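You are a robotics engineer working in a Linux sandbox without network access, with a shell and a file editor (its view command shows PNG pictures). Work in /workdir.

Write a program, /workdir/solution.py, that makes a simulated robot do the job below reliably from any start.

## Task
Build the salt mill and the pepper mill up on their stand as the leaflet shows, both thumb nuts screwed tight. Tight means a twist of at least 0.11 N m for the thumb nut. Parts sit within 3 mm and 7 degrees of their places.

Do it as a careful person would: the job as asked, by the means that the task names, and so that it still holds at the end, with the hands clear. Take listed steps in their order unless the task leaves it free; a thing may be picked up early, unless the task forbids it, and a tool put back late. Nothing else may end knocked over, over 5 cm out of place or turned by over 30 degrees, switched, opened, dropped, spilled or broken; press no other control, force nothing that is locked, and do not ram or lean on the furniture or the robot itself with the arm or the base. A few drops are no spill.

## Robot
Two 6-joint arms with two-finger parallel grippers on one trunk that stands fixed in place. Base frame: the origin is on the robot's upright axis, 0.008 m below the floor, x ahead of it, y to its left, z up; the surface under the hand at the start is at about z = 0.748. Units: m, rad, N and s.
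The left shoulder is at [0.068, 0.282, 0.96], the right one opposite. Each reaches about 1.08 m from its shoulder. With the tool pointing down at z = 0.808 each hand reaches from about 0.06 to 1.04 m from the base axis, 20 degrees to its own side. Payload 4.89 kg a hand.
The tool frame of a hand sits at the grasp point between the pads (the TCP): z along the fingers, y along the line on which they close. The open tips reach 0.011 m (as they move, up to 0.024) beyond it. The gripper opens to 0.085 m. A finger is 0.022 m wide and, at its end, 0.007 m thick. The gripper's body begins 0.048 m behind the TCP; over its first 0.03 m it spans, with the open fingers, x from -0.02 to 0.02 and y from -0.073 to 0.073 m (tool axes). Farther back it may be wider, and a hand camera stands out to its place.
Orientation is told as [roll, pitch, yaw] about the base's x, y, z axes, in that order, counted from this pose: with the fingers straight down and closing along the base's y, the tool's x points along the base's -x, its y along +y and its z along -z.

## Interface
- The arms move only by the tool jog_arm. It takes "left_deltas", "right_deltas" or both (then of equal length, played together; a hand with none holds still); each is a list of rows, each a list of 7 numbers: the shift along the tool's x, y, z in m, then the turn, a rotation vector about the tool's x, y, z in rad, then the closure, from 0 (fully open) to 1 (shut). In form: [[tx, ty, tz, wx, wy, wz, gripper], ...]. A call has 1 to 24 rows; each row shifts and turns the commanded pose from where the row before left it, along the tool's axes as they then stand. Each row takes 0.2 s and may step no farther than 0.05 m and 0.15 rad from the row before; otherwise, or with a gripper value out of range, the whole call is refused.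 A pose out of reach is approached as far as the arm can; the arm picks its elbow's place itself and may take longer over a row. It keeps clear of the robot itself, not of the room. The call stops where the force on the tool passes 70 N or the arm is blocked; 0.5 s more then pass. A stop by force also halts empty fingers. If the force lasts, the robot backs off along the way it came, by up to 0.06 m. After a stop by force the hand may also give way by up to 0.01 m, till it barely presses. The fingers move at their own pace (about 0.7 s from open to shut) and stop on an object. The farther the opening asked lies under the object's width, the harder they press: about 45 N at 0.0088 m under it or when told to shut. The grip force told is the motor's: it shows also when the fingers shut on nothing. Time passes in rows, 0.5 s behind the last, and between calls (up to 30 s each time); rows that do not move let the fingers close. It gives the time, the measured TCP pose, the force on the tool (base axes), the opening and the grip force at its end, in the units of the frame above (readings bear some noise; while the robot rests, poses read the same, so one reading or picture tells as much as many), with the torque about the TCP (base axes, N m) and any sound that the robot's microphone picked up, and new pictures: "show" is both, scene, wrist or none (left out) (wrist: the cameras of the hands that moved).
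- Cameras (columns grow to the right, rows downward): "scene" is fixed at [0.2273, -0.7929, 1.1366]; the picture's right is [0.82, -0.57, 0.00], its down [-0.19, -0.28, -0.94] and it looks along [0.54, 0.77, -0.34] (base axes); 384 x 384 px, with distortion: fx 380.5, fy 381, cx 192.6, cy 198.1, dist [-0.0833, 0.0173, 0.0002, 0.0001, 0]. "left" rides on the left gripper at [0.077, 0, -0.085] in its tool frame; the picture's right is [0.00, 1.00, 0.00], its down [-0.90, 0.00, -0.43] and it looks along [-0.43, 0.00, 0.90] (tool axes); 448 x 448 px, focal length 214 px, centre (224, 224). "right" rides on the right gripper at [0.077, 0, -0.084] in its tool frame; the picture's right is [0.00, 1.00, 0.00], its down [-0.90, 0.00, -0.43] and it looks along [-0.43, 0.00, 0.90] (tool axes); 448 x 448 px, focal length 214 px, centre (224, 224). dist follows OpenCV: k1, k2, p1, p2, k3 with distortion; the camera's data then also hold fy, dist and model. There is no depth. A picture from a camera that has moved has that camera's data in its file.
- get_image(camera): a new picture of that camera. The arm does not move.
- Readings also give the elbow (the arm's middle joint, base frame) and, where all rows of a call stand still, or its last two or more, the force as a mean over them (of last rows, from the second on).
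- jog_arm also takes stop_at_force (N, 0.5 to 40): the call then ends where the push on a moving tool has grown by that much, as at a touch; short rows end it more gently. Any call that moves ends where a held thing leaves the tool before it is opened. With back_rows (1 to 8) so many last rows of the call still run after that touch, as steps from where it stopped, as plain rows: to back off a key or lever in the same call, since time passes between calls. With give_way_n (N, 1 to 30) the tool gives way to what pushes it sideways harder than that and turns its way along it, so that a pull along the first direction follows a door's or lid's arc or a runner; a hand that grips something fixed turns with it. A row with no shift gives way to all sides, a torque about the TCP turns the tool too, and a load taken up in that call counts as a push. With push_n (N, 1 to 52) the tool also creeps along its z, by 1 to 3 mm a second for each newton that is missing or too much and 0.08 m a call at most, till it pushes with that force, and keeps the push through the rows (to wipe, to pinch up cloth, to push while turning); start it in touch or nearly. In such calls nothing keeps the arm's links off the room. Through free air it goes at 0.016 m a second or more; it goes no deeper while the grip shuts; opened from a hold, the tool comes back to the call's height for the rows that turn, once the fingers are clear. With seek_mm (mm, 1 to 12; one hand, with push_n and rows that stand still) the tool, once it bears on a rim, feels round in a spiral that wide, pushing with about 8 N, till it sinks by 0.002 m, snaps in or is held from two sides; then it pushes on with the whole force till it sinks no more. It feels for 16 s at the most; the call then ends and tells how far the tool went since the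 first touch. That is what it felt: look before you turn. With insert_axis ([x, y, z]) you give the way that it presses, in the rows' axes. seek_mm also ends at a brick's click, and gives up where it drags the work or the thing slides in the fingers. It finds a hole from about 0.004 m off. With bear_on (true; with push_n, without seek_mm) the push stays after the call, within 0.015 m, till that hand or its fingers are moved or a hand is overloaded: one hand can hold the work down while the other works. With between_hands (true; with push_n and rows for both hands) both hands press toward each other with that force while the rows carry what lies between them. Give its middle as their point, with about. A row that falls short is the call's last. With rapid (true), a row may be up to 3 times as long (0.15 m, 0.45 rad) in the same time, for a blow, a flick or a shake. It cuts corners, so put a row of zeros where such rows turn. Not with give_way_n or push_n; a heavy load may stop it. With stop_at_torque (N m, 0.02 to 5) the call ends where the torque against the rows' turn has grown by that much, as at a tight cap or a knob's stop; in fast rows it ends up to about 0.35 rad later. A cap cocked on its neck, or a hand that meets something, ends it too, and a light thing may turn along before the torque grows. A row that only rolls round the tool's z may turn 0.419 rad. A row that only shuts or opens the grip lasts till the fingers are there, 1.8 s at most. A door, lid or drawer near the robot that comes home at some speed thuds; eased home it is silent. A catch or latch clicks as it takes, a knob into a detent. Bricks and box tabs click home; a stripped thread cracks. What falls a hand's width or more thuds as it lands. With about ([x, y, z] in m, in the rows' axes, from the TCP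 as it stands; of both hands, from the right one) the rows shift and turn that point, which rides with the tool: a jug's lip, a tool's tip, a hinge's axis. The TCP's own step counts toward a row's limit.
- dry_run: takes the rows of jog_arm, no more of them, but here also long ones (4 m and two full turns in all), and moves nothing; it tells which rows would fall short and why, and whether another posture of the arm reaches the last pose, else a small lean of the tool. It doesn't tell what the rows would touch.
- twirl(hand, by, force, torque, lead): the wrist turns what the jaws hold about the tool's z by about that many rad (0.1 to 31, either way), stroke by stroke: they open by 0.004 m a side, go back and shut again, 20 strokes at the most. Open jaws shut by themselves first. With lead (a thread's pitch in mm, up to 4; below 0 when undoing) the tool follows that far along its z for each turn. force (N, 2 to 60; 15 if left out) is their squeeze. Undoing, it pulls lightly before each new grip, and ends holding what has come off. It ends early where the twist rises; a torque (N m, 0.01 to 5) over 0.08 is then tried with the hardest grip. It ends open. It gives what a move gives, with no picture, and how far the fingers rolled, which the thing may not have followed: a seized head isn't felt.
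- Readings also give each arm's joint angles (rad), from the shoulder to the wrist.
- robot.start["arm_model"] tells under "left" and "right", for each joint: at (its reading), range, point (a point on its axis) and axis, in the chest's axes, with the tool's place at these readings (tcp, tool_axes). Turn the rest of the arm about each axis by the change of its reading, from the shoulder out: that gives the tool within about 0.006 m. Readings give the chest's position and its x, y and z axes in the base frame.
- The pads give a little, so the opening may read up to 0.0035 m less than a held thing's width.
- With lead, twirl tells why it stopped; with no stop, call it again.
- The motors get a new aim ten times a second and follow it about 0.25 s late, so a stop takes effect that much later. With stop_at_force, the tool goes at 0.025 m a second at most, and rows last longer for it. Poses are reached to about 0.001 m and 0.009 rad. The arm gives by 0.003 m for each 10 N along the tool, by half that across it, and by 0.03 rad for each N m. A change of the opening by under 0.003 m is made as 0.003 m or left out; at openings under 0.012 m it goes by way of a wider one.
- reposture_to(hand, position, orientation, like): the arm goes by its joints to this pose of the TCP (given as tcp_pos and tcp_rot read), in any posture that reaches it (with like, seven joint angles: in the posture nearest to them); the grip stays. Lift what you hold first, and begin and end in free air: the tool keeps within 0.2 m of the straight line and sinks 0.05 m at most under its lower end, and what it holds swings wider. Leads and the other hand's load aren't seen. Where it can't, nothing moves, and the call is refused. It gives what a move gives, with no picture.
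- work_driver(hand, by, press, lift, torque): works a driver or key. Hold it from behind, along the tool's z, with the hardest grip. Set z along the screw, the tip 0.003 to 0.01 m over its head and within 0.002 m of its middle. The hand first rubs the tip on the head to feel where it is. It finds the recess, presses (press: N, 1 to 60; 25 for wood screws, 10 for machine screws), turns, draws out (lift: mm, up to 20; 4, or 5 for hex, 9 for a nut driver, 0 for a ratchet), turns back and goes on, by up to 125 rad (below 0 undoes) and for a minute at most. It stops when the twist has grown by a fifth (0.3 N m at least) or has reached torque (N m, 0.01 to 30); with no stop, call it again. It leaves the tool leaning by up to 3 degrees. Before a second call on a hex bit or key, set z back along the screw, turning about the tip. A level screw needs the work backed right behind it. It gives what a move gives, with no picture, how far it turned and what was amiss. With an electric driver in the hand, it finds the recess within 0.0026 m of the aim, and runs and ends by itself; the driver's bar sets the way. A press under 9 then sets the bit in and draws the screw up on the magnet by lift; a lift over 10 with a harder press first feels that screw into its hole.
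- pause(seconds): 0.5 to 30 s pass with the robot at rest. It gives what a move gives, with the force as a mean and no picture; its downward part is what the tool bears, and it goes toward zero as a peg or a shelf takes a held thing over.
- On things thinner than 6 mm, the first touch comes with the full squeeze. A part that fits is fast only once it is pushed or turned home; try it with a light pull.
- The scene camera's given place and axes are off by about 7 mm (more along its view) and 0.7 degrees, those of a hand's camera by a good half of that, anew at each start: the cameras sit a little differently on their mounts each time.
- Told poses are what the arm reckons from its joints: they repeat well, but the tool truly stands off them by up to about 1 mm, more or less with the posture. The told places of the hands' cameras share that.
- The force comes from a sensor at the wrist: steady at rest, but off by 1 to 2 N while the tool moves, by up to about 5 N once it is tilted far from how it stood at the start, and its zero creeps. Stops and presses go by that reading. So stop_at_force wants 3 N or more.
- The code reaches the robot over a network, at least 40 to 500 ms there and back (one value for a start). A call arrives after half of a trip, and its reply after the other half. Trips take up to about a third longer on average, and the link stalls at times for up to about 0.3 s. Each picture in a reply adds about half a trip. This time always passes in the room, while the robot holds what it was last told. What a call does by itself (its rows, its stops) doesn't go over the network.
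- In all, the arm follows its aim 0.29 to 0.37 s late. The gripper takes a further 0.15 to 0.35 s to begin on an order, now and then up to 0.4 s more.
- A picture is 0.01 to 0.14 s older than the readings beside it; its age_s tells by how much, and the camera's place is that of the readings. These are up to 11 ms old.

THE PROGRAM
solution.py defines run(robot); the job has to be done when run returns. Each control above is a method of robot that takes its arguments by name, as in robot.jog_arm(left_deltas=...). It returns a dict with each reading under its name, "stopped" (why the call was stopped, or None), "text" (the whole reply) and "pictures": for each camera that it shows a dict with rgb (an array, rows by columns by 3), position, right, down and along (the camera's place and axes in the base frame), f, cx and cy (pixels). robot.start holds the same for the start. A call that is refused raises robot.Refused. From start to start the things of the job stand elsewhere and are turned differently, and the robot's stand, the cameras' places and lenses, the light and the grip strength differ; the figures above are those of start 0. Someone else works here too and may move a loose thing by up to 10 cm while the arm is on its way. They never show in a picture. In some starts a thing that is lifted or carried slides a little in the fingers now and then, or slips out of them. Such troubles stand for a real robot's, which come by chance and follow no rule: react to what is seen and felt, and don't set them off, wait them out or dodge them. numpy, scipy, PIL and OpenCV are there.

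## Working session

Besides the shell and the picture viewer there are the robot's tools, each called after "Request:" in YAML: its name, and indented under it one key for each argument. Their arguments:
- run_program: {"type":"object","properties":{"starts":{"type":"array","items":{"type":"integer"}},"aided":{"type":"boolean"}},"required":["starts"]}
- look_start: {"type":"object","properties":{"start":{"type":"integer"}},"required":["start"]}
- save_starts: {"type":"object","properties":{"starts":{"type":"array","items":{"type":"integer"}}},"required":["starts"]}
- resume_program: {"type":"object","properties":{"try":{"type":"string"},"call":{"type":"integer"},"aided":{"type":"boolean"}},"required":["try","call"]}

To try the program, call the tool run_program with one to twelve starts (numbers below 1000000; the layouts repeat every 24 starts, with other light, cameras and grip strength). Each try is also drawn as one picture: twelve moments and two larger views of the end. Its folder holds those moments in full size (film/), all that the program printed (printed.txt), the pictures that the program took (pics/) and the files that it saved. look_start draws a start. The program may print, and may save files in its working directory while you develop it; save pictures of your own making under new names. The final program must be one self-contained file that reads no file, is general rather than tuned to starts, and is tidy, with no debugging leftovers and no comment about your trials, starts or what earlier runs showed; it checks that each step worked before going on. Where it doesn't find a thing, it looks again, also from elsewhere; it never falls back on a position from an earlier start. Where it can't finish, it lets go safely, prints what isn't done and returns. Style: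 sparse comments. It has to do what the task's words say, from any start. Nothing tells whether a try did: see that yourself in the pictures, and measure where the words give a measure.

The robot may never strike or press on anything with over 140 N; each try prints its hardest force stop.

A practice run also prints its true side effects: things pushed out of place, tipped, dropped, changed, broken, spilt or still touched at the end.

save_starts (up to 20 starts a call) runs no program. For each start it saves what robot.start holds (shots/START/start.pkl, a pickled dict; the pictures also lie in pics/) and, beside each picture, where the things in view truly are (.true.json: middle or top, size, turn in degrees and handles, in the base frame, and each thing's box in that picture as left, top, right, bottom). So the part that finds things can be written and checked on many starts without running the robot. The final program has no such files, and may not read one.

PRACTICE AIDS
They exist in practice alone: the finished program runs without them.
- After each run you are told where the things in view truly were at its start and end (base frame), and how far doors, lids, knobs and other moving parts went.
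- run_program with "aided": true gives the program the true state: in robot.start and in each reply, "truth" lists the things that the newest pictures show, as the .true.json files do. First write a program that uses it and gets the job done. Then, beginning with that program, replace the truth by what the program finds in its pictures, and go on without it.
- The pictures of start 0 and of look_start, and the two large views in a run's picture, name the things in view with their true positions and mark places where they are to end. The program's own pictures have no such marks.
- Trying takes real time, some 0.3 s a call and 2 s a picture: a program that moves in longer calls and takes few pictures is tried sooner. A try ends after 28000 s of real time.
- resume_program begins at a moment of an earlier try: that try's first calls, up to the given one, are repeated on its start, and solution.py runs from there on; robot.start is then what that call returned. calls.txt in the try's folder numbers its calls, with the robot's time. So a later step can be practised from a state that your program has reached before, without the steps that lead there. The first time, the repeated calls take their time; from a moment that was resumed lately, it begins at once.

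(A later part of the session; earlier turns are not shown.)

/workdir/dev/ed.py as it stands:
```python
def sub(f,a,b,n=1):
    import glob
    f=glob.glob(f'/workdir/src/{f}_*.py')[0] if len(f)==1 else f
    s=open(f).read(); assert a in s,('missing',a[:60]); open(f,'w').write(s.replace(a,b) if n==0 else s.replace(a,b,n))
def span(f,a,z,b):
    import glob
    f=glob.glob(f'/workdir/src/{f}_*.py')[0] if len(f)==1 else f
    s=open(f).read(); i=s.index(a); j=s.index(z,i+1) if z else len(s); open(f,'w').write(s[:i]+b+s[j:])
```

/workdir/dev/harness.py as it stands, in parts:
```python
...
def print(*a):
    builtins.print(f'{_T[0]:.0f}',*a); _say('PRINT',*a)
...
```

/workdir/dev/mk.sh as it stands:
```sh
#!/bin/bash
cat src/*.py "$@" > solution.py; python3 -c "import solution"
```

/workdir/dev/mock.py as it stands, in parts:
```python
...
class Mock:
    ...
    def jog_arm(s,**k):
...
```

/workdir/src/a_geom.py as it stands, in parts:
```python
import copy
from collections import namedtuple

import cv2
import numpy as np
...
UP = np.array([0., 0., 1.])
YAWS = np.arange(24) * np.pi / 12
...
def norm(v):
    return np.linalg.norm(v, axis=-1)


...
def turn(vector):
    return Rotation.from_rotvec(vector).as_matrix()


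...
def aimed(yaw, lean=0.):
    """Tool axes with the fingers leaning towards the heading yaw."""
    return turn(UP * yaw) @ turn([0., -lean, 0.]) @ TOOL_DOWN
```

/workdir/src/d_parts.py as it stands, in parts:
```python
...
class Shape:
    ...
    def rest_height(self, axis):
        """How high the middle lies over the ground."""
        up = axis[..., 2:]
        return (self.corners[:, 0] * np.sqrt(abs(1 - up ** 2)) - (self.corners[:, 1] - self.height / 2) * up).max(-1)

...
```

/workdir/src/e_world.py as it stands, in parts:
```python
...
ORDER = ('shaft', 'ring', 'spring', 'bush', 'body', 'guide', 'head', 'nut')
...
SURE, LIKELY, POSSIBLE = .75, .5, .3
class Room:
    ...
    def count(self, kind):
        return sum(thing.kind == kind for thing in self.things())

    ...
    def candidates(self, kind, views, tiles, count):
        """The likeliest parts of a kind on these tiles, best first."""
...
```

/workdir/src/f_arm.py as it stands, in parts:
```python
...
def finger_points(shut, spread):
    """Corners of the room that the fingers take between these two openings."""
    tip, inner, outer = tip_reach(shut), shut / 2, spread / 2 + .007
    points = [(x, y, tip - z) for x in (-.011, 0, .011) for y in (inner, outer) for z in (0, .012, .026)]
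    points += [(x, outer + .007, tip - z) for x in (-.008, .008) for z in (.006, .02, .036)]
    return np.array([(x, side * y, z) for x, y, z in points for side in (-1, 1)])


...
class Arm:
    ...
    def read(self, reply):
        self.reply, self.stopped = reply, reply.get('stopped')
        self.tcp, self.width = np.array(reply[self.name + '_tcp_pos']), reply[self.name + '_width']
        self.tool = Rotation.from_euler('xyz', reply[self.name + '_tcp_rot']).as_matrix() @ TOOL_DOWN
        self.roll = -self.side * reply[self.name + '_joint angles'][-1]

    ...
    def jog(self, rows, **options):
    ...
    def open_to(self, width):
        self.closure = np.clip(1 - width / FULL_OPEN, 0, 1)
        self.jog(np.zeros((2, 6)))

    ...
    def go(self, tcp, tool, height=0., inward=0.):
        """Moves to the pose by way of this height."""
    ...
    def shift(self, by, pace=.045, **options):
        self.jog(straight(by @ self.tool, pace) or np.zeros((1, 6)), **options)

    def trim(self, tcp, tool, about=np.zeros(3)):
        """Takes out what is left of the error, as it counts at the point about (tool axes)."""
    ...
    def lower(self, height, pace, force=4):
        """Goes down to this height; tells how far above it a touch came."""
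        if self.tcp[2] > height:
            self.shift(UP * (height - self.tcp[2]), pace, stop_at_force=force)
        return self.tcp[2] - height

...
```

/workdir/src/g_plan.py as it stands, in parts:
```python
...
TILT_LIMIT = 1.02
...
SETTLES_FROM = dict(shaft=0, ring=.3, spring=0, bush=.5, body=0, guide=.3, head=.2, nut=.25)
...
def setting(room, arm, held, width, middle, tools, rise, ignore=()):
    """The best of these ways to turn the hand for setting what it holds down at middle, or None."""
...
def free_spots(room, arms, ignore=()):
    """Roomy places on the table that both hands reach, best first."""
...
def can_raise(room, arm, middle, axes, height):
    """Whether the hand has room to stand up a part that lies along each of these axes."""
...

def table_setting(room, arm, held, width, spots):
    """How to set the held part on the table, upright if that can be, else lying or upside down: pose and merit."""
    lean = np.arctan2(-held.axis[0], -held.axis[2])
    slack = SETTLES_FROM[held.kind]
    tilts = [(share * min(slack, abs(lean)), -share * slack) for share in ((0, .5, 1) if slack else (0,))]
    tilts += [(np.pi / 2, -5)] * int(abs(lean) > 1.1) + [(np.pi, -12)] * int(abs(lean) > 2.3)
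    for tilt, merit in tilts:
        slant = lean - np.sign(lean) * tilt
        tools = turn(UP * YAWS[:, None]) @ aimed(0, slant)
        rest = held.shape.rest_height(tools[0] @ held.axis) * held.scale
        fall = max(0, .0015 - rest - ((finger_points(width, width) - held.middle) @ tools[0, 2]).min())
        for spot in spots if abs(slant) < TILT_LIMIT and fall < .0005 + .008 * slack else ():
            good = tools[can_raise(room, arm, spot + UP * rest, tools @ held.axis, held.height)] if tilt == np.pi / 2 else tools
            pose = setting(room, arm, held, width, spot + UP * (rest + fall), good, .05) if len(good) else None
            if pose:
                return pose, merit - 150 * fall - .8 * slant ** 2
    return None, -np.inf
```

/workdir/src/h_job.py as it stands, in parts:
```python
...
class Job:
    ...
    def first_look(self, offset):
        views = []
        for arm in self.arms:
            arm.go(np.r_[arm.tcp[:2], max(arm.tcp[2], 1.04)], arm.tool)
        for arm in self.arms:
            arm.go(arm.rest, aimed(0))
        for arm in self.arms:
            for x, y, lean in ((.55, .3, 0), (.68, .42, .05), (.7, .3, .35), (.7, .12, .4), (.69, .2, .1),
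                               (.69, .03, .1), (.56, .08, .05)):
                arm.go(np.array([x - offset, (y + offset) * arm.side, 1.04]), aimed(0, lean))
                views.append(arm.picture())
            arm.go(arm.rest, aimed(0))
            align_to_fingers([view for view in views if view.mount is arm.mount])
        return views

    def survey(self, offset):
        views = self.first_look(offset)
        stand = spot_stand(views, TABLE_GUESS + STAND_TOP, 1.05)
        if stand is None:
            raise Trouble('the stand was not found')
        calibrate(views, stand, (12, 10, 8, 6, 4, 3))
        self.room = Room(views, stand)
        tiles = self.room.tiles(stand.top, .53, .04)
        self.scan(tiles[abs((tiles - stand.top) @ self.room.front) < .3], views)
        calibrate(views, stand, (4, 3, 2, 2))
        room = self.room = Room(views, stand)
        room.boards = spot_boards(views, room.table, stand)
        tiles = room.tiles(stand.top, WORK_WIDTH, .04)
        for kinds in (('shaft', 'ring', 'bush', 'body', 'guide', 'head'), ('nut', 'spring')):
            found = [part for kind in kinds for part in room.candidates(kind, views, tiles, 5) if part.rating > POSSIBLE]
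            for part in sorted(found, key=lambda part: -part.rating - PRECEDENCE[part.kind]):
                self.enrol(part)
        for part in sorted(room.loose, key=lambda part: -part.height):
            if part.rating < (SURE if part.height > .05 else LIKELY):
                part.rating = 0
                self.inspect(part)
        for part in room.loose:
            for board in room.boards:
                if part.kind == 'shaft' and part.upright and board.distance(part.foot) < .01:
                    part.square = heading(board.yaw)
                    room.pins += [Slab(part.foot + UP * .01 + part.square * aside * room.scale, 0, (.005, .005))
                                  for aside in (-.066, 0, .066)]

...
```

Request:
run_program:
  starts: [48,49,50,51,53,59,61,63,65,66,69,70]

```text
start 48: the program ran to its end; ended at 1143 s after 451 calls; force stops 0; side effects: none; picture: runs/019_start48/film.png
truly, at the start (base frame, m): slate mill stand middle [0.753, -0.1, 0.762], turned -88.0 degrees; white burr shaft middle [0.789, 0.154, 0.831], turned -78.0 degrees; white burr ring middle [0.785, -0.321, 0.77], turned 92.0 degrees; coil spring middle [0.749, 0.266, 0.771], turned 138.0 degrees; red bush middle [0.499, -0.071, 0.753], turned 81.0 degrees; pale mill body middle [0.87, -0.059, 0.792], turned -5.0 degrees; black shaft guide middle [0.556, 0.181, 0.755], turned -23.0 degrees; pale mill head middle [0.678, -0.426, 0.775], turned -158.0 degrees; grey burr shaft middle [0.886, -0.329, 0.831], turned -87.0 degrees; grey burr ring middle [0.705, 0.134, 0.77], turned -78.0 degrees; coil spring middle [0.633, -0.061, 0.759], turned 87.0 degrees; red bush middle [0.476, -0.355, 0.753], turned -67.0 degrees; dark mill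 body middle [0.882, -0.134, 0.792], turned 178.0 degrees; black shaft guide middle [0.726, -0.359, 0.768], turned 116.0 degrees; dark mill head middle [0.705, 0.055, 0.778], turned -133.0 degrees; thumb nut middle [0.864, 0.303, 0.757], turned -147.0 degrees
truly, at the end (base frame, m): slate mill stand middle [0.753, -0.1, 0.762], turned -88.0 degrees; pale mill body middle [0.751, -0.046, 0.816], turned 12.0 degrees; pale mill head middle [0.751, -0.047, 0.878], turned -133.0 degrees; dark mill body middle [0.754, -0.152, 0.816], turned -179.0 degrees; dark mill head middle [0.753, -0.153, 0.878], turned -148.0 degrees; thumb nut middle [0.754, -0.152, 0.905], turned -3.0 degrees; thumb nut middle [0.751, -0.047, 0.905], turned 88.0 degrees
1143 Both mills are built and their nuts are tight.

start 49: the program ran to its end; ended at 1166 s after 484 calls; force stops 0; side effects: none; picture: runs/019_start49/film.png
truly, at the start (base frame, m): slate mill stand middle [0.608, 0.017, 0.755], turned -92.0 degrees; white burr shaft middle [0.752, 0.271, 0.823], turned -92.0 degrees; white burr ring middle [0.621, -0.229, 0.764], turned -93.0 degrees; coil spring middle [0.53, 0.358, 0.753], turned 76.0 degrees; red bush middle [0.621, 0.195, 0.759], turned 23.0 degrees; pale mill body middle [0.503, 0.279, 0.786], turned -4.0 degrees; black shaft guide middle [0.838, 0.291, 0.749], turned 110.0 degrees; pale mill head middle [0.49, -0.182, 0.766], turned 64.0 degrees; grey burr shaft middle [0.705, -0.235, 0.823], turned -93.0 degrees; grey burr ring middle [0.679, 0.264, 0.764], turned 147.0 degrees; coil spring middle [0.691, -0.103, 0.747], turned -6.0 degrees; red bush middle [0.734, -0.117, 0.747], turned 81.0 degrees; dark mill body middle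 [0.697, -0.356, 0.797], turned 162.0 degrees; black shaft guide middle [0.555, -0.233, 0.761], turned 79.0 degrees; dark mill head middle [0.718, 0.186, 0.771], turned 57.0 degrees; thumb nut middle [0.783, 0.199, 0.763], turned 64.0 degrees
truly, at the end (base frame, m): slate mill stand middle [0.608, 0.017, 0.755], turned -92.0 degrees; pale mill body middle [0.609, 0.068, 0.808], turned -19.0 degrees; pale mill head middle [0.609, 0.069, 0.87], turned 124.0 degrees; dark mill body middle [0.606, -0.034, 0.808], turned -166.0 degrees; dark mill head middle [0.605, -0.035, 0.87], turned 26.0 degrees; thumb nut middle [0.606, -0.035, 0.896], turned -118.0 degrees; thumb nut middle [0.61, 0.068, 0.896], turned -135.0 degrees; right mill board middle [0.625, -0.241, 0.752], turned -93.0 degrees
1166 Both mills are built and their nuts are tight.

start 50: the program ran to its end; ended at 1258 s after 494 calls; force stops 0; side effects: none; picture: runs/019_start50/film.png
truly, at the start (base frame, m): slate mill stand middle [0.745, -0.127, 0.757], turned -102.0 degrees; white burr shaft middle [0.932, 0.111, 0.824], turned -105.0 degrees; white burr ring middle [0.708, -0.373, 0.765], turned -69.0 degrees; coil spring middle [0.678, -0.05, 0.754], turned -22.0 degrees; red bush middle [0.674, 0.162, 0.749], turned -157.0 degrees; pale mill body middle [0.938, 0.168, 0.798], turned -84.0 degrees; black shaft guide middle [0.769, 0.303, 0.751], turned 111.0 degrees; pale mill head middle [0.731, -0.523, 0.767], turned -72.0 degrees; grey burr shaft middle [0.777, -0.388, 0.824], turned -105.0 degrees; grey burr ring middle [0.791, 0.107, 0.765], turned 80.0 degrees; coil spring middle [0.852, -0.246, 0.754], turned -140.0 degrees; red bush middle [0.622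, -0.438, 0.761], turned -87.0 degrees; dark mill body middle [0.657, -0.251, 0.798], turned 98.0 degrees; black shaft guide middle [0.803, -0.504, 0.753], turned -34.0 degrees; dark mill head middle [0.88, -0.093, 0.761], turned 113.0 degrees; thumb nut middle [0.948, 0.056, 0.764], turned -117.0 degrees
truly, at the end (base frame, m): slate mill stand middle [0.745, -0.127, 0.757], turned -102.0 degrees; pale mill body middle [0.757, -0.077, 0.809], turned -98.0 degrees; pale mill head middle [0.757, -0.076, 0.87], turned -27.0 degrees; dark mill body middle [0.736, -0.176, 0.809], turned 37.0 degrees; dark mill head middle [0.735, -0.176, 0.87], turned 113.0 degrees; thumb nut middle [0.735, -0.177, 0.896], turned -122.0 degrees; thumb nut middle [0.756, -0.077, 0.896], turned 89.0 degrees
1043 pepper nut: the nut is not where it was seen
1258 Both mills are built and their nuts are tight.

start 51: the program ran to its end; ended at 1340 s after 533 calls; force stops 0; side effects: none; picture: runs/019_start51/film.png
truly, at the start (base frame, m): slate mill stand middle [0.759, -0.02, 0.753], turned -82.0 degrees; white burr shaft middle [0.776, 0.27, 0.822], turned -79.0 degrees; white burr ring middle [0.764, -0.244, 0.761], turned 69.0 degrees; coil spring middle [0.606, 0.22, 0.762], turned -125.0 degrees; red bush middle [0.848, 0.105, 0.745], turned -162.0 degrees; pale mill body middle [0.897, 0.311, 0.764], turned 108.0 degrees; black shaft guide middle [0.688, 0.407, 0.747], turned -117.0 degrees; pale mill head middle [0.688, -0.367, 0.763], turned 86.0 degrees; grey burr shaft middle [0.886, -0.233, 0.822], turned -76.0 degrees; grey burr ring middle [0.674, 0.276, 0.761], turned -4.0 degrees; coil spring middle [0.91, -0.101, 0.75], turned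 53.0 degrees; red bush middle [0.877, 0.038, 0.745], turned 155.0 degrees; dark mill body middle [0.97, -0.286, 0.784], turned -87.0 degrees; black shaft guide middle [0.887, -0.378, 0.753], turned 97.0 degrees; dark mill head middle [0.617, 0.007, 0.757], turned 171.0 degrees; thumb nut middle [0.551, 0.26, 0.75], turned -80.0 degrees
truly, at the end (base frame, m): slate mill stand middle [0.759, -0.02, 0.753], turned -82.0 degrees; pale mill body middle [0.751, 0.031, 0.807], turned -91.0 degrees; pale mill head middle [0.752, 0.032, 0.87], turned 136.0 degrees; dark mill body middle [0.766, -0.073, 0.807], turned -70.0 degrees; dark mill head middle [0.767, -0.073, 0.87], turned 171.0 degrees; thumb nut middle [0.767, -0.072, 0.897], turned -68.0 degrees; thumb nut middle [0.751, 0.032, 0.897], turned -163.0 degrees
425 pepper bush: the bush slipped out of the fingers
806 salt head: the head slipped out of the fingers
1340 Both mills are built and their nuts are tight.

start 53: the program ran to its end; ended at 1488 s after 640 calls; force stops 0; side effects: none; picture: runs/019_start53/film.png
truly, at the start (base frame, m): slate mill stand middle [0.693, -0.02, 0.759], turned -101.0 degrees; white burr shaft middle [0.758, 0.198, 0.825], turned -95.0 degrees; white burr ring middle [0.586, -0.25, 0.767], turned -167.0 degrees; coil spring middle [0.559, -0.009, 0.757], turned 5.0 degrees; red bush middle [0.475, -0.048, 0.751], turned -116.0 degrees; pale mill body middle [0.637, 0.141, 0.8], turned -106.0 degrees; black shaft guide middle [0.842, 0.256, 0.753], turned 11.0 degrees; pale mill head middle [0.774, -0.432, 0.763], turned 92.0 degrees; grey burr shaft middle [0.714, -0.268, 0.825], turned -96.0 degrees; grey burr ring middle [0.677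, 0.203, 0.767], turned -95.0 degrees; coil spring middle [0.687, -0.432, 0.757], turned 122.0 degrees; red bush middle [0.461, -0.327, 0.751], turned 100.0 degrees; dark mill body middle [0.588, -0.343, 0.8], turned 6.0 degrees; black shaft guide middle [0.722, -0.159, 0.76], turned -19.0 degrees; dark mill head middle [0.561, 0.272, 0.771], turned 161.0 degrees; thumb nut middle [0.78, 0.348, 0.755], turned -108.0 degrees
truly, at the end (base frame, m): slate mill stand middle [0.693, -0.02, 0.759], turned -101.0 degrees; white burr ring middle [0.703, 0.028, 0.774], turned -179.0 degrees; pale mill body middle [0.703, 0.029, 0.81], turned -103.0 degrees; pale mill head middle [0.703, 0.029, 0.87], turned 123.0 degrees; dark mill body middle [0.684, -0.069, 0.81], turned 14.0 degrees; dark mill head middle [0.684, -0.069, 0.87], turned 136.0 degrees; thumb nut middle [0.683, -0.069, 0.895], turned -31.0 degrees; thumb nut middle [0.703, 0.028, 0.895], turned 31.0 degrees; right mill board middle [0.636, -0.27, 0.756], turned -96.0 degrees
420 pepper bush: the bush slipped out of the fingers
594 pepper body: the body slipped out of the fingers
706 salt guide: the guide slipped out of the fingers
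951 salt nut: the nut slipped out of the fingers
1488 Both mills are built and their nuts are tight.

start 59: the program ran to its end; ended at 1294 s after 480 calls; force stops 0; side effects: none; picture: runs/019_start59/film.png
truly, at the start (base frame, m): slate mill stand middle [0.705, -0.056, 0.756], turned -108.0 degrees; white burr shaft middle [0.855, 0.155, 0.826], turned -102.0 degrees; white burr ring middle [0.66, -0.284, 0.765], turned -102.0 degrees; coil spring middle [0.797, 0.112, 0.766], turned 16.0 degrees; red bush middle [0.906, 0.106, 0.748], turned 84.0 degrees; pale mill body middle [0.985, 0.188, 0.766], turned 73.0 degrees; black shaft guide middle [0.682, 0.33, 0.757], turned -49.0 degrees; pale mill head middle [0.602, -0.227, 0.772], turned 91.0 degrees; grey burr shaft middle [0.746, -0.304, 0.826], turned -102.0 degrees; grey burr ring middle [0.813, 0.232, 0.765], turned -9.0 degrees; coil spring middle [0.844, -0.069, 0.753], turned -146.0 degrees; red bush middle [0.619, -0.446, 0.748], turned 102.0 degrees; dark mill body middle [0.467, -0.236, 0.766], turned -108.0 degrees; black shaft guide middle [0.717, -0.404, 0.762], turned 44.0 degrees; dark mill head middle [0.922, 0.304, 0.76], turned 72.0 degrees; thumb nut middle [0.599, 0.006, 0.751], turned -170.0 degrees
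truly, at the end (base frame, m): slate mill stand middle [0.705, -0.056, 0.756], turned -108.0 degrees; pale mill body middle [0.721, -0.004, 0.811], turned 17.0 degrees; pale mill head middle [0.721, -0.006, 0.874], turned 106.0 degrees; grey burr shaft middle [0.688, -0.106, 0.834], turned -114.0 degrees; grey burr ring middle [0.688, -0.107, 0.772], turned -22.0 degrees; dark mill body middle [0.688, -0.107, 0.811], turned -118.0 degrees; dark mill head middle [0.688, -0.107, 0.874], turned 16.0 degrees; thumb nut middle [0.721, -0.005, 0.902], turned 84.0 degrees; thumb nut middle [0.688, -0.106, 0.902], turned -61.0 degrees
1294 Both mills are built and their nuts are tight.

start 61: the program ran to its end; ended at 1236 s after 439 calls; force stops 0; side effects: none; picture: runs/019_start61/film.png
truly, at the start (base frame, m): slate mill stand middle [0.648, 0.226, 0.762], turned -85.0 degrees; white burr shaft middle [0.675, 0.527, 0.831], turned -76.0 degrees; white burr ring middle [0.72, 0.036, 0.771], turned -90.0 degrees; coil spring middle [0.757, 0.574, 0.76], turned -159.0 degrees; red bush middle [0.475, 0.175, 0.754], turned -101.0 degrees; pale mill body middle [0.615, 0.607, 0.805], turned 47.0 degrees; black shaft guide middle [0.443, 0.526, 0.756], turned 37.0 degrees; pale mill head middle [0.794, 0.14, 0.773], turned 53.0 degrees; grey burr shaft middle [0.786, 0.018, 0.831], turned -79.0 degrees; grey burr ring middle [0.592, 0.504, 0.771], turned -76.0 degrees; coil spring middle [0.558, -0.045, 0.76], turned -114.0 degrees; red bush middle [0.782, 0.371, 0.754], turned -37.0 degrees; dark mill body middle [0.874, -0.136, 0.773], turned -137.0 degrees; black shaft guide middle [0.753, -0.065, 0.768], turned -36.0 degrees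; dark mill head middle [0.513, 0.255, 0.766], turned -32.0 degrees; thumb nut middle [0.702, 0.425, 0.77], turned 88.0 degrees
truly, at the end (base frame, m): slate mill stand middle [0.648, 0.226, 0.762], turned -85.0 degrees; white burr ring middle [0.644, 0.279, 0.778], turned -120.0 degrees; pale mill body middle [0.645, 0.279, 0.816], turned 18.0 degrees; pale mill head middle [0.644, 0.279, 0.879], turned 119.0 degrees; dark mill body middle [0.653, 0.174, 0.816], turned 90.0 degrees; dark mill head middle [0.652, 0.174, 0.879], turned -32.0 degrees; thumb nut middle [0.653, 0.174, 0.906], turned -168.0 degrees; thumb nut middle [0.644, 0.279, 0.906], turned -140.0 degrees; left mill board middle [0.594, 0.517, 0.759], turned -76.0 degrees
1236 Both mills are built and their nuts are tight.

start 63: the program ran to its end; ended at 790 s after 413 calls; force stops 0; side effects: none; picture: runs/019_start63/film.png
truly, at the start (base frame, m): slate mill stand middle [0.673, 0.102, 0.743], turned -147.0 degrees; white burr shaft middle [0.704, 0.327, 0.808], turned -91.0 degrees; white burr ring middle [0.662, -0.128, 0.751], turned -86.0 degrees; coil spring middle [0.74, 0.404, 0.752], turned -20.0 degrees; red bush middle [0.554, 0.242, 0.747], turned -67.0 degrees; pale mill body middle [0.524, 0.428, 0.783], turned 106.0 degrees; black shaft guide middle [0.792, 0.369, 0.737], turned 163.0 degrees; pale mill head middle [0.652, -0.061, 0.758], turned 111.0 degrees; grey burr shaft middle [0.742, -0.124, 0.808], turned -86.0 degrees; grey burr ring middle [0.58, 0.318, 0.751], turned -95.0 degrees; coil spring middle [0.607, -0.159, 0.752], turned -54.0 degrees; red bush middle [0.651, -0.279, 0.735], turned 173.0 degrees; dark mill body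 middle [0.828, -0.256, 0.753], turned 61.0 degrees; black shaft guide middle [0.57, -0.053, 0.748], turned -131.0 degrees; dark mill head middle [0.619, 0.529, 0.747], turned 113.0 degrees; thumb nut middle [0.669, 0.2, 0.739], turned -142.0 degrees
truly, at the end (base frame, m): slate mill stand middle [0.673, 0.102, 0.743], turned -147.0 degrees; white burr shaft middle [0.714, 0.129, 0.814], turned -146.0 degrees; white burr ring middle [0.714, 0.129, 0.757], turned -71.0 degrees; pale mill body middle [0.714, 0.129, 0.793], turned 77.0 degrees; pale mill head middle [0.714, 0.13, 0.852], turned 126.0 degrees; grey burr ring middle [0.631, 0.075, 0.757], turned -21.0 degrees; dark mill body middle [0.631, 0.074, 0.793], turned 14.0 degrees; dark mill head middle [0.632, 0.074, 0.852], turned 68.0 degrees; thumb nut middle [0.669, 0.2, 0.739], turned -143.0 degrees; thumb nut middle [0.523, -0.154, 0.739], turned -144.0 degrees; left mill board middle [0.628, 0.339, 0.74], turned -91.0 degrees
781 salt nut: there is no place to set the nut down
781 salt nut: there is no place to set the nut down
781 salt nut: there is no place to set the nut down
781 salt nut: there is no place to set the nut down
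781 salt nut: there is no place to set the nut down
781 salt nut: there is no place to set the nut down
781 salt nut: there is no place to set the nut down
781 salt nut: there is no place to set the nut down
781 salt nut: there is no place to set the nut down
781 salt nut: there is no place to set the nut down
781 salt nut: there is no place to set the nut down
781 salt nut: there is no place to set the nut down
781 salt nut: there is no place to set the nut down
781 salt nut: there is no place to set the nut down
781 salt nut: there is no place to set the nut down
781 salt nut: there is no place to set the nut down
781 Trouble: the nut of the salt mill could not be fitted
781 Trouble: there is no place to set the nut down
790 Not done: salt nut, pepper nut

start 65: the program ran to its end; ended at 1436 s after 536 calls; force stops 0; side effects: none; picture: runs/019_start65/film.png
truly, at the start (base frame, m): slate mill stand middle [0.674, -0.078, 0.763], turned 153.0 degrees; white burr shaft middle [0.727, 0.142, 0.829], turned -90.0 degrees; white burr ring middle [0.61, -0.332, 0.771], turned 121.0 degrees; coil spring middle [0.793, 0.113, 0.76], turned -64.0 degrees; red bush middle [0.54, 0.302, 0.755], turned -91.0 degrees; pale mill body middle [0.743, 0.322, 0.773], turned -4.0 degrees; black shaft guide middle [0.572, 0.228, 0.769], turned 82.0 degrees; pale mill head middle [0.58, -0.228, 0.778], turned -132.0 degrees; grey burr shaft middle [0.721, -0.331, 0.829], turned -92.0 degrees; grey burr ring middle [0.664, 0.107, 0.771], turned -60.0 degrees; coil spring middle [0.676, -0.474, 0.76], turned 37.0 degrees; red bush middle [0.766, -0.484, 0.755], turned -80.0 degrees; dark mill body middle [0.696, -0.26, 0.804], turned -77.0 degrees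; black shaft guide middle [0.526, -0.378, 0.769], turned -172.0 degrees; dark mill head middle [0.509, 0.204, 0.767], turned -178.0 degrees; thumb nut middle [0.508, -0.075, 0.759], turned -83.0 degrees
truly, at the end (base frame, m): slate mill stand middle [0.674, -0.078, 0.763], turned 153.0 degrees; white burr shaft middle [0.719, -0.101, 0.836], turned -125.0 degrees; pale mill body middle [0.72, -0.102, 0.815], turned -12.0 degrees; black shaft guide middle [0.72, -0.101, 0.859], turned 52.0 degrees; pale mill head middle [0.72, -0.102, 0.875], turned -117.0 degrees; dark mill body middle [0.631, -0.055, 0.815], turned -60.0 degrees; dark mill head middle [0.63, -0.055, 0.875], turned 155.0 degrees; thumb nut middle [0.719, -0.101, 0.901], turned -48.0 degrees; thumb nut middle [0.629, -0.055, 0.901], turned 123.0 degrees; right mill board middle [0.643, -0.338, 0.76], turned -92.0 degrees
187 pepper shaft: the shaft slipped out of the fingers
1436 Both mills are built and their nuts are tight.

start 66: the program ran to its end; ended at 1698 s after 733 calls; force stops 0; side effects: none; picture: runs/019_start66/film.png
truly, at the start (base frame, m): slate mill stand middle [0.695, -0.071, 0.758], turned -166.0 degrees; white burr shaft middle [0.746, 0.219, 0.825], turned -81.0 degrees; white burr ring middle [0.726, -0.28, 0.766], turned -154.0 degrees; coil spring middle [0.79, 0.262, 0.75], turned -78.0 degrees; red bush middle [0.504, -0.072, 0.75], turned 180.0 degrees; pale mill body middle [0.829, 0.275, 0.787], turned 111.0 degrees; black shaft guide middle [0.716, 0.384, 0.752], turned 9.0 degrees; pale mill head middle [0.602, -0.374, 0.761], turned 129.0 degrees; grey burr shaft middle [0.816, -0.256, 0.825], turned -81.0 degrees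; grey burr ring middle [0.664, 0.203, 0.766], turned -81.0 degrees; coil spring middle [0.778, 0.073, 0.755], turned 176.0 degrees; red bush middle [0.498, -0.287, 0.75], turned -35.0 degrees; dark mill body middle [0.932, -0.345, 0.769], turned -107.0 degrees; black shaft guide middle [0.67, -0.201, 0.763], turned -99.0 degrees; dark mill head middle [0.518, 0.309, 0.768], turned 56.0 degrees; thumb nut middle [0.608, 0.056, 0.753], turned -175.0 degrees
truly, at the end (base frame, m): slate mill stand middle [0.695, -0.071, 0.758], turned -166.0 degrees; white burr ring middle [0.745, -0.059, 0.773], turned -154.0 degrees; pale mill body middle [0.744, -0.059, 0.81], turned 82.0 degrees; pale mill head middle [0.744, -0.058, 0.871], turned 160.0 degrees; dark mill body middle [0.646, -0.082, 0.81], turned 75.0 degrees; dark mill head middle [0.646, -0.083, 0.871], turned 18.0 degrees; thumb nut middle [0.745, -0.058, 0.897], turned 101.0 degrees; thumb nut middle [0.646, -0.083, 0.897], turned -34.0 degrees
527 pepper spring: the spring is not where it was seen
1698 Both mills are built and their nuts are tight.

start 69: the program ran to its end; ended at 1184 s after 475 calls; force stops 0; side effects: none; picture: runs/019_start69/film.png
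truly, at the start (base frame, m): slate mill stand middle [0.684, 0.076, 0.749], turned -88.0 degrees; white burr shaft middle [0.758, 0.336, 0.816], turned -89.0 degrees; white burr ring middle [0.69, -0.132, 0.757], turned 172.0 degrees; coil spring middle [0.806, 0.324, 0.746], turned 93.0 degrees; red bush middle [0.792, 0.472, 0.744], turned -1.0 degrees; pale mill body middle [0.864, 0.394, 0.759], turned 90.0 degrees; black shaft guide middle [0.534, 0.397, 0.743], turned 175.0 degrees; pale mill head middle [0.618, -0.206, 0.764], turned 159.0 degrees; grey burr shaft middle [0.76, -0.167, 0.816], turned -90.0 degrees; grey burr ring middle [0.666, 0.359, 0.757], turned 13.0 degrees; coil spring middle [0.774, 0.212, 0.746], turned 14.0 degrees; red bush middle [0.552, 0.129, 0.741], turned 29.0 degrees; dark mill body middle [0.793, 0.015, 0.779], turned 121.0 degrees; black shaft guide middle [0.52, 0.066, 0.743], turned 37.0 degrees; dark mill head middle [0.695, 0.242, 0.764], turned -178.0 degrees; thumb nut middle [0.837, 0.456, 0.745], turned 38.0 degrees
truly, at the end (base frame, m): slate mill stand middle [0.684, 0.076, 0.749], turned -88.0 degrees; pale mill body middle [0.681, 0.127, 0.801], turned -75.0 degrees; pale mill head middle [0.682, 0.128, 0.862], turned -171.0 degrees; dark mill body middle [0.686, 0.026, 0.801], turned 123.0 degrees; dark mill head middle [0.686, 0.026, 0.862], turned 168.0 degrees; thumb nut middle [0.686, 0.025, 0.888], turned 58.0 degrees; thumb nut middle [0.682, 0.127, 0.888], turned 31.0 degrees
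1184 Both mills are built and their nuts are tight.

start 70: the program ran to its end; ended at 1157 s after 429 calls; force stops 0; side effects: none; picture: runs/019_start70/film.png
truly, at the start (base frame, m): slate mill stand middle [0.794, -0.051, 0.757], turned 147.0 degrees; white burr shaft middle [0.889, 0.144, 0.825], turned -105.0 degrees; white burr ring middle [0.71, -0.277, 0.765], turned -31.0 degrees; coil spring middle [0.756, 0.204, 0.766], turned 143.0 degrees; red bush middle [0.863, 0.345, 0.749], turned 71.0 degrees; pale mill body middle [0.984, 0.28, 0.787], turned 118.0 degrees; black shaft guide middle [0.739, 0.274, 0.763], turned -72.0 degrees; pale mill head middle [0.664, -0.45, 0.761], turned 105.0 degrees; grey burr shaft middle [0.768, -0.32, 0.825], turned -105.0 degrees; grey burr ring middle [0.824, 0.179, 0.765], turned 77.0 degrees; coil spring middle [0.713, -0.168, 0.754], turned -76.0 degrees; red bush middle [0.544, -0.016, 0.749], turned -112.0 degrees; dark mill body middle [0.814, -0.445, 0.787], turned 144.0 degrees; black shaft guide middle [0.557, -0.355, 0.763], turned 43.0 degrees; dark mill head middle [0.677, 0.295, 0.761], turned 172.0 degrees; thumb nut middle [0.905, 0.299, 0.753], turned -15.0 degrees
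truly, at the end (base frame, m): slate mill stand middle [0.794, -0.051, 0.757], turned 147.0 degrees; white burr ring middle [0.837, -0.08, 0.772], turned -16.0 degrees; pale mill body middle [0.838, -0.08, 0.81], turned 103.0 degrees; pale mill head middle [0.838, -0.079, 0.872], turned 135.0 degrees; dark mill body middle [0.75, -0.022, 0.81], turned 178.0 degrees; dark mill head middle [0.751, -0.023, 0.872], turned 161.0 degrees; thumb nut middle [0.751, -0.023, 0.898], turned -139.0 degrees; thumb nut middle [0.838, -0.079, 0.898], turned -27.0 degrees
582 pepper guide: the guide slipped out of the fingers
1157 Both mills are built and their nuts are tight.
```

```bash
cd /workdir && awk '/FIT nut/{f=1} f' runs/019_start63/log.txt | grep -v "spring" | cut -c1-130 | head -8; echo; awk '/FIT spring/{f=1} f' runs/019_start66/log.txt | grep -E "FIT|pick|cand|PRINT" | cut -c1-75 | head -60 | paste - - ; for d in runs/019_*; do echo $d touches $(grep -c touch $d/log.txt) on_mill $(grep -c on_mill $d/log.txt) seeks $(($(grep -c cand $d/log.txt)-8)) $(tail -1 $d/log.txt) $(grep twirl $d/log.txt | awk '{printf "%s ",$3}'); done; grep -h STOP runs/019_*/log.txt | sed 's/^[0-9]* *STOP [0-9]* //; s/in row [0-9]*//' | cut -c1-110 | sort | uniq -c
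```

```text
734 FIT nut salt call 390
742   examine 2 nut[668.9 200.3 738.3] tilt180 r0.83 b0.54 
751   examine 3 nut[668.9 200.3 738.3] tilt180 r0.70 b0.47 
756   examine 4 nut[669.  200.3 738.3] tilt180 r0.69 b0.47 
756   pick left lean 2.2 tilt 0.94 merit -0.36 held [-5.3  0.  22. ]
781   gripped w -1.0
781   put_down
781 PRINT salt nut: there is no place to set the nut down

255 FIT spring salt call 144	267   cand spring 3 [((718, -21), 0.2), ((634, -142), 0.17), ((644, -36), 0
314   cand spring 15 [((747, -10), 0.02), ((718, -20), -0.06), ((620, -43),	383   cand spring 34 [((788, 262), 0.46), ((721, -19), -0.02), ((747, -11),
405   pick left lean 1.7 tilt 0.13 merit 0.47 held [ 2.1 -0.  22.3]	440 FIT spring salt call 238
450   pick right lean 0.6 tilt 0.97 merit -1.72 held [-5.5  0.  25.5]	482 FIT spring salt call 256
488   pick right lean 0.45 tilt 0.45 merit 1.29 held [ 4.4  0.  19.8]	516 FIT spring pepper call 275
522   pick right lean 0.45 tilt 0.45 merit 1.23 held [ 4.4 -0.  19.8]	527 PRINT pepper spring: the spring is not where it was seen
527 FIT spring pepper call 281	546   cand spring 3 [((800, 9), 0.83), ((866, 162), 0.47), ((718, -19), 0.2
556   pick right lean 0.45 tilt 0.45 merit 0.94 held [ 4.9  0.  20.9]	584 FIT bush salt call 311
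590   pick right lean 0.4 tilt 0.4 merit 0.1 held [ 6.1  0.  23.5]	621 FIT bush pepper call 334
628   pick right lean 0.4 tilt 0.4 merit 0.1 held [ 6.1  0.  23.5]	656 FIT body salt call 355
671   pick left lean 0.2 tilt 0.2 merit 1.24 held [ 8.6  0.  48.9]	700 FIT body pepper call 378
721   pick right lean 1.7 tilt 0.13 merit 0.96 held [39.1 -0.   7.3]	747 FIT body pepper call 396
756   pick right lean -0.8 tilt 0.77 merit 0.59 held [-26.3  -0.   37.2]	789 FIT body pepper call 417
796   pick right lean 0 tilt 0.0 merit 1.36 held [ 0.   0.  51.3]	827 FIT guide salt call 438
833   pick right lean 0 tilt 0.0 merit 0.79 held [-0.  -0.  22.4]	864 FIT guide pepper call 463
879   pick left lean 0 tilt 0.0 merit 0.79 held [ 0.   0.  22.4]	918 FIT head salt call 497
926   cand head 3 [((777, 37), 0.21), ((837, 14), 0.21), ((617, 6), 0.21), 	985   cand head 14 [((781, -131), 0.19), ((958, -282), 0.18), ((742, -139),
1064   cand head 32 [((517, 309), 0.75), ((868, -168), 0.41), ((875, -217),	1092   pick right lean 0 tilt 0.0 merit 1.66 held [ 0.  -0.   7.3]
1123 FIT head pepper call 598	1140   pick left lean 0.0 tilt 0.3 merit 1.66 held [-0.   0.   6.1]
1169 FIT head pepper call 619	1175   pick left lean 0 tilt 0.0 merit 1.82 held [-0.   0.   7.3]
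1203 FIT nut salt call 640	1213   pick left lean 0 tilt 0.0 merit 1.22 held [ 0.   0.  18.7]
1396 FIT nut pepper call 664	1409   pick right lean -2.55 tilt 0.59 merit -0.15 held [ 1.4  0.  22.8]
1455 FIT nut pepper call 689	1465   pick right lean -1.2 tilt 0.37 merit 0.81 held [ 0.4  0.  19.8]
1492 FIT nut pepper call 707	1502   pick right lean 0 tilt 0.0 merit 1.24 held [ 0.   0.  18.7]
1698 PRINT Both mills are built and their nuts are tight.	
runs/019_start48 touches 19 on_mill 0 seeks 0 1143 cpu 65 20.001 16.581 4.032 18.675 15.708 5.376
runs/019_start49 touches 25 on_mill 0 seeks 0 1166 cpu 69 20.001 14.573 15.708 15.708 2.251
runs/019_start50 touches 19 on_mill 0 seeks 1 1258 cpu 74 20.001 16.057 7.732 15.533 15.708 11.659
runs/019_start51 touches 22 on_mill 0 seeks 2 1340 cpu 70 17.104 15.708 3.77 15.708 15.708 5.114
runs/019_start53 touches 27 on_mill 0 seeks 5 1488 cpu 79 17.628 15.708 8.57 19.024 15.708 7.348
runs/019_start59 touches 20 on_mill 0 seeks 0 1294 cpu 60 19.548 15.708 10.891 17.279 15.708 12.671
runs/019_start61 touches 19 on_mill 0 seeks 0 1236 cpu 67 17.104 15.708 2.426 19.024 15.708 0.314
runs/019_start63 touches 18 on_mill 0 seeks 0 790 cpu 61
runs/019_start65 touches 36 on_mill 0 seeks 1 1436 cpu 56 16.755 15.708 10.926 18.5 15.708 8.57
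runs/019_start66 touches 29 on_mill 0 seeks 7 1698 cpu 96 19.548 15.708 4.067 15.359 15.708 8.238
runs/019_start69 touches 19 on_mill 0 seeks 1 1184 cpu 60 18.5 15.708 8.692 19.199 15.708 8.255
runs/019_start70 touches 17 on_mill 0 seeks 1 1157 cpu 53 18.151 15.708 5.568 19.548 15.708 4.224
      1 stopped  (left hand): the held thing left the tool; the commanded pose is now the measured one
      7 stopped  (right hand): the held thing left the tool; the commanded pose is now the measured one
```

```bash
cd /workdir && head -22 runs/019_start66/log.txt | grep -E "head|spring|survey" | cut -c1-170; awk '/FIT head salt/{f=1} f' runs/019_start66/log.txt | grep examine | head -9 | cut -c1-100; awk '/FIT shaft pepper/{f=1} /FIT ring/{f=0} f' runs/019_start65/log.txt | cut -c1-110 | grep -v "touch"
```

```text
79   cand head 23 [((601, -373), 1.01), ((724, -279), 0.52), ((663, 203), 0.51), ((828, 276), 0.38), ((721, 391), 0.31)]
79   cand spring 23 [((777, 72), 1.03), ((606, 56), 0.89), ((875, -153), 0.81), ((718, -19), 0.16), ((622, -42), 0.15)]
79 survey [694.8 -70.2 764.9] 194.0 1.033 2 14 [191.4  20.3 -20.9] 0.21
1073   examine 2 head[518.3 310.2 767.2] tilt16 r0.90 b-0.45 
1079   examine 3 head[518.4 310.3 767.2] tilt16 r0.88 b-0.47 
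1092   examine 2 head[ 602.7 -373.2  761. ] tilt0 r1.08 b0.78 
1136   examine 2 head[518.4 309.7 767.8] tilt18 r0.78 b-0.53 
1140   examine 3 head[518.4 309.7 767.7] tilt17 r0.82 b-0.51 
1175   examine 2 head[ 514.3 -129.1  761. ] tilt0 r0.96 b-0.37 
1209   examine 2 nut[608.4  56.4 753. ] tilt0 r0.83 b0.61 
1209   examine 2 spring[608.   55.6 749.6] tilt90 r0.65 b0.55 
1213   examine 3 nut[608.3  56.2 753. ] tilt0 r1.17 b0.59 
158 FIT shaft pepper call 72
165   examine 2 shaft[ 721.6 -331.2  829.2] tilt0 r1.31 b-0.39 
165   pick right lean 0 tilt 0.0 merit 2.24 held [ 0.  0. 58.]
187   STOP 87 stopped in row 7 (right hand): the held thing left the tool; the commanded pose is now the measu
187 PRINT pepper shaft: the shaft slipped out of the fingers
190 FIT shaft pepper call 89
202   cand shaft 3 [((721, -331), 1.13), ((724, -272), 0.44), ((681, -287), 0.28), ((666, -346), 0.16)]
209   examine 2 shaft[ 721.2 -331.6  829.2] tilt0 r1.05 b-0.56 
209 FIT shaft pepper call 99
216   examine 2 shaft[ 721.3 -331.6  829.2] tilt0 r1.08 b-0.42 
216   pick right lean 0 tilt 0.0 merit 2.24 held [ 0. -0. 58.]
233   gripped w -0.3
235   hold shaft[630.7 -54.6 876.9] tilt0 r1.08 b-0.42  slide0.0 st0.87
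337   hold shaft[629.9 -54.4 877. ] tilt0 r1.08 b-0.42  slide0.0 st0.89
344   seated [-1.  -0.3 -0.2] [0.0, -0.2, 1.0]
344   seated [-1.  -0.3 -0.2] [0.0, -0.2, 1.0]
348   after shaft[630. -55. 836.] tilt0 r0.80 b-0.49 
```

```bash
cd /workdir && export OMP_NUM_THREADS=1 && PYTHONPATH=dev python3 - <<'E'
from ed import *
span('g',"def table_setting(",None,'''def table_setting(room, arm, held, width, spots, choosy=True):
    """How to set the held part on the table, upright if that can be, else lying or upside down: pose and merit."""
    lean = np.arctan2(-held.axis[0], -held.axis[2])
    slack = SETTLES_FROM[held.kind]
    steepest, highest = (TILT_LIMIT, .0005 + .008 * slack) if choosy else (TILT_LIMIT + .1, .01)
    tilts = [(share * min(slack, abs(lean)), -share * slack) for share in ((0, .5, 1) if slack else (0,))]
    tilts += [(np.pi / 2, -5)] * int(abs(lean) > 1.1) + [(np.pi, -12)] * int(abs(lean) > 2.3)
    for tilt, merit in tilts:
        slant = lean - np.sign(lean) * tilt
        tools = turn(UP * YAWS[:, None]) @ aimed(0, slant)
        rest = held.shape.rest_height(tools[0] @ held.axis) * held.scale
        fall = max(0, .0015 - rest - ((finger_points(width, width) - held.middle) @ tools[0, 2]).min())
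        if abs(slant) > steepest or fall > highest:
            continue
        for spot in spots:
            good = tools
            if choosy and tilt == np.pi / 2:
                good = tools[can_raise(room, arm, spot + UP * rest, tools @ held.axis, held.height)]
            pose = setting(room, arm, held, width, spot + UP * (rest + fall), good, .05) if len(good) else None
            if pose:
                return pose, merit - 150 * fall - .8 * slant ** 2
    return None, -np.inf


''')
sub('h',"""        room = self.room
        pose, _ = table_setting(room, arm, arm.held, arm.width, free_spots(room, self.arms))
""","""        room = self.room
        setting_of = partial(table_setting, room, arm, arm.held, arm.width, free_spots(room, self.arms))
        pose = setting_of()[0] or setting_of(choosy=False)[0]
""")
sub('a',"from collections import namedtuple\n","from collections import namedtuple\nfrom functools import partial\n")
sub('h',"(.68, .42, .05)","(.68, .38, .05)")
sub('h',"(y + offset) * arm.side","(y - offset) * arm.side")
sub('h',"""('nut', 'spring')):
            found = [part for kind in kinds for part in room.candidates(kind, views, tiles, 5) if part.rating > POSSIBLE]
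""","""('nut', 'spring'), ORDER):
            found = [part for kind in kinds if room.count(kind) < 2
                     for part in room.candidates(kind, views, tiles, 5) if part.rating > POSSIBLE]
""")
E
cp -r src bak/src019b; cat > dev/tq.py <<'E'


def run(robot):
    arm=Arm(robot,'right')
    for nut in ([.751,-.047,.905],[.754,-.152,.905]):
        arm.closure=.6; p=np.array(nut)+UP*.0205
        arm.go(p+UP*.04,aimed(0),1.05); arm.trim(p+UP*.04,aimed(0)); arm.lower(p[2],.01); arm.trim(p,aimed(0)); arm.open_to(0)
        def show(tag):
            r=robot.jog_arm(right_deltas=[[0]*6+[1]]*2,show='wrist'); arm.read(r)
            t=min([t for t in r['truth'] if 'nut' in t['name']],key=lambda t:norm(np.array(t['centre'])-nut))
            print(tag,'yaw',r['right_tcp_rot'][2],'torque',r['right_torque'][2],{k:v for k,v in t.items() if 'turn' in k or 'yaw' in k})
            return abs(r['right_torque'][2])
        show('gripped')
        for i in range(8):
            arm.jog([[0,0,0,0,0,.02]])
            if show(i)>.16: break
        arm.open_to(.04); arm.shift(UP*.05)
E
dev/mk.sh dev/tq.py; tail -1 runs/019_start48/calls.txt
```

```text
451 1142.8 s jog_arm
```

Request:
resume_program:
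  try: "019_start48"
  call: 451
  aided: true

```text
start 48: the program ran to its end; ended at 1194 s after 37 calls; force stops 0; side effects: none; picture: runs/020_start48/film.png
truly, at the start (base frame, m): slate mill stand middle [0.753, -0.1, 0.762], turned -88.0 degrees; white burr shaft middle [0.789, 0.154, 0.831], turned -78.0 degrees; white burr ring middle [0.785, -0.321, 0.77], turned 92.0 degrees; coil spring middle [0.749, 0.266, 0.771], turned 138.0 degrees; red bush middle [0.499, -0.071, 0.753], turned 81.0 degrees; pale mill body middle [0.87, -0.059, 0.792], turned -5.0 degrees; black shaft guide middle [0.556, 0.181, 0.755], turned -23.0 degrees; pale mill head middle [0.678, -0.426, 0.775], turned -158.0 degrees; grey burr shaft middle [0.886, -0.329, 0.831], turned -87.0 degrees; grey burr ring middle [0.705, 0.134, 0.77], turned -78.0 degrees; coil spring middle [0.633, -0.061, 0.759], turned 87.0 degrees; red bush middle [0.476, -0.355, 0.753], turned -67.0 degrees; dark mill body middle [0.882, -0.134, 0.792], turned 178.0 degrees; black shaft guide middle [0.726, -0.359, 0.768], turned 116.0 degrees; dark mill head middle [0.705, 0.055, 0.778], turned -133.0 degrees; thumb nut middle [0.864, 0.303, 0.757], turned -147.0 degrees
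truly, at the end (base frame, m): slate mill stand middle [0.753, -0.1, 0.762], turned -88.0 degrees; white burr shaft middle [0.751, -0.047, 0.838], turned -96.0 degrees; white burr ring middle [0.751, -0.046, 0.777], turned 92.0 degrees; coil spring middle [0.755, -0.153, 0.799], turned 125.0 degrees; red bush middle [0.751, -0.048, 0.815], turned 58.0 degrees; pale mill body middle [0.751, -0.046, 0.816], turned 10.0 degrees; black shaft guide middle [0.754, -0.153, 0.862], turned -61.0 degrees; pale mill head middle [0.751, -0.047, 0.878], turned -135.0 degrees; grey burr ring middle [0.755, -0.153, 0.777], turned -91.0 degrees; coil spring middle [0.752, -0.048, 0.799], turned 64.0 degrees; dark mill body middle [0.754, -0.152, 0.816], turned 179.0 degrees; dark mill head middle [0.754, -0.153, 0.878], turned -150.0 degrees; thumb nut middle [0.754, -0.152, 0.905], turned -5.0 degrees; thumb nut middle [0.751, -0.047, 0.905], turned 86.0 degrees; right mill board middle [0.805, -0.344, 0.759], turned -87.0 degrees; mill leaflet middle [1.042, -0.059, 0.881], turned -83.0 degrees
gripped yaw -0.005 torque 0.02 {'yaw': -3.0}
0 yaw -0.021 torque 0.01 {'yaw': -3.0}
1 yaw -0.038 torque -0.01 {'yaw': -3.0}
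2 yaw -0.059 torque 0.06 {'yaw': -3.0}
3 yaw -0.078 torque 0.1 {'yaw': -3.0}
4 yaw -0.098 torque 0.13 {'yaw': -3.0}
5 yaw -0.119 torque 0.15 {'yaw': -3.0}
6 yaw -0.138 torque 0.18 {'yaw': -3.0}
gripped yaw -0.002 torque 0.0 {'yaw': -3.0}
0 yaw -0.019 torque 0.03 {'yaw': -4.0}
1 yaw -0.042 torque 0.02 {'yaw': -5.0}
2 yaw -0.057 torque 0.06 {'yaw': -6.0}
3 yaw -0.075 torque 0.13 {'yaw': -7.0}
4 yaw -0.096 torque 0.2 {'yaw': -8.0}
```

```bash
cd /workdir && ls && ls src dev bak && wc -l src/* && cat dev/mk.sh
```

```text
bak
data
dev
m.png
m2.png
m3.png
mont.py
pics
rect.py
runs
shots
solution.py
src
start0
tr.py
bak:
src018
src019b

dev:
a_search.py
a_search2.py
base0.py
cal0.py
closeups.py
collect1.py
common.py
e1.py
ed.py
fit_fingers.py
fit_prof.py
harness.py
load.py
m1.py
m2.py
m3.py
mc.py
mech.py
mini.py
mk.sh
mock.py
mock2.py
q.py
rec.py
st22.py
t_cal.py
t_close.py
t_room.py
t_search.py
tq.py
v3.py
x1.py
x2.py
x3.py
x4.py
x5.py
x6.py
x7.py
x8.py

src:
a_geom.py
b_view.py
c_room.py
d_parts.py
e_world.py
f_arm.py
g_plan.py
h_job.py
   89 src/a_geom.py
  186 src/b_view.py
  294 src/c_room.py
  293 src/d_parts.py
  106 src/e_world.py
  211 src/f_arm.py
  153 src/g_plan.py
  508 src/h_job.py
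 1840 total
#!/bin/bash
cat src/*.py "$@" > solution.py; python3 -c "import solution"
```

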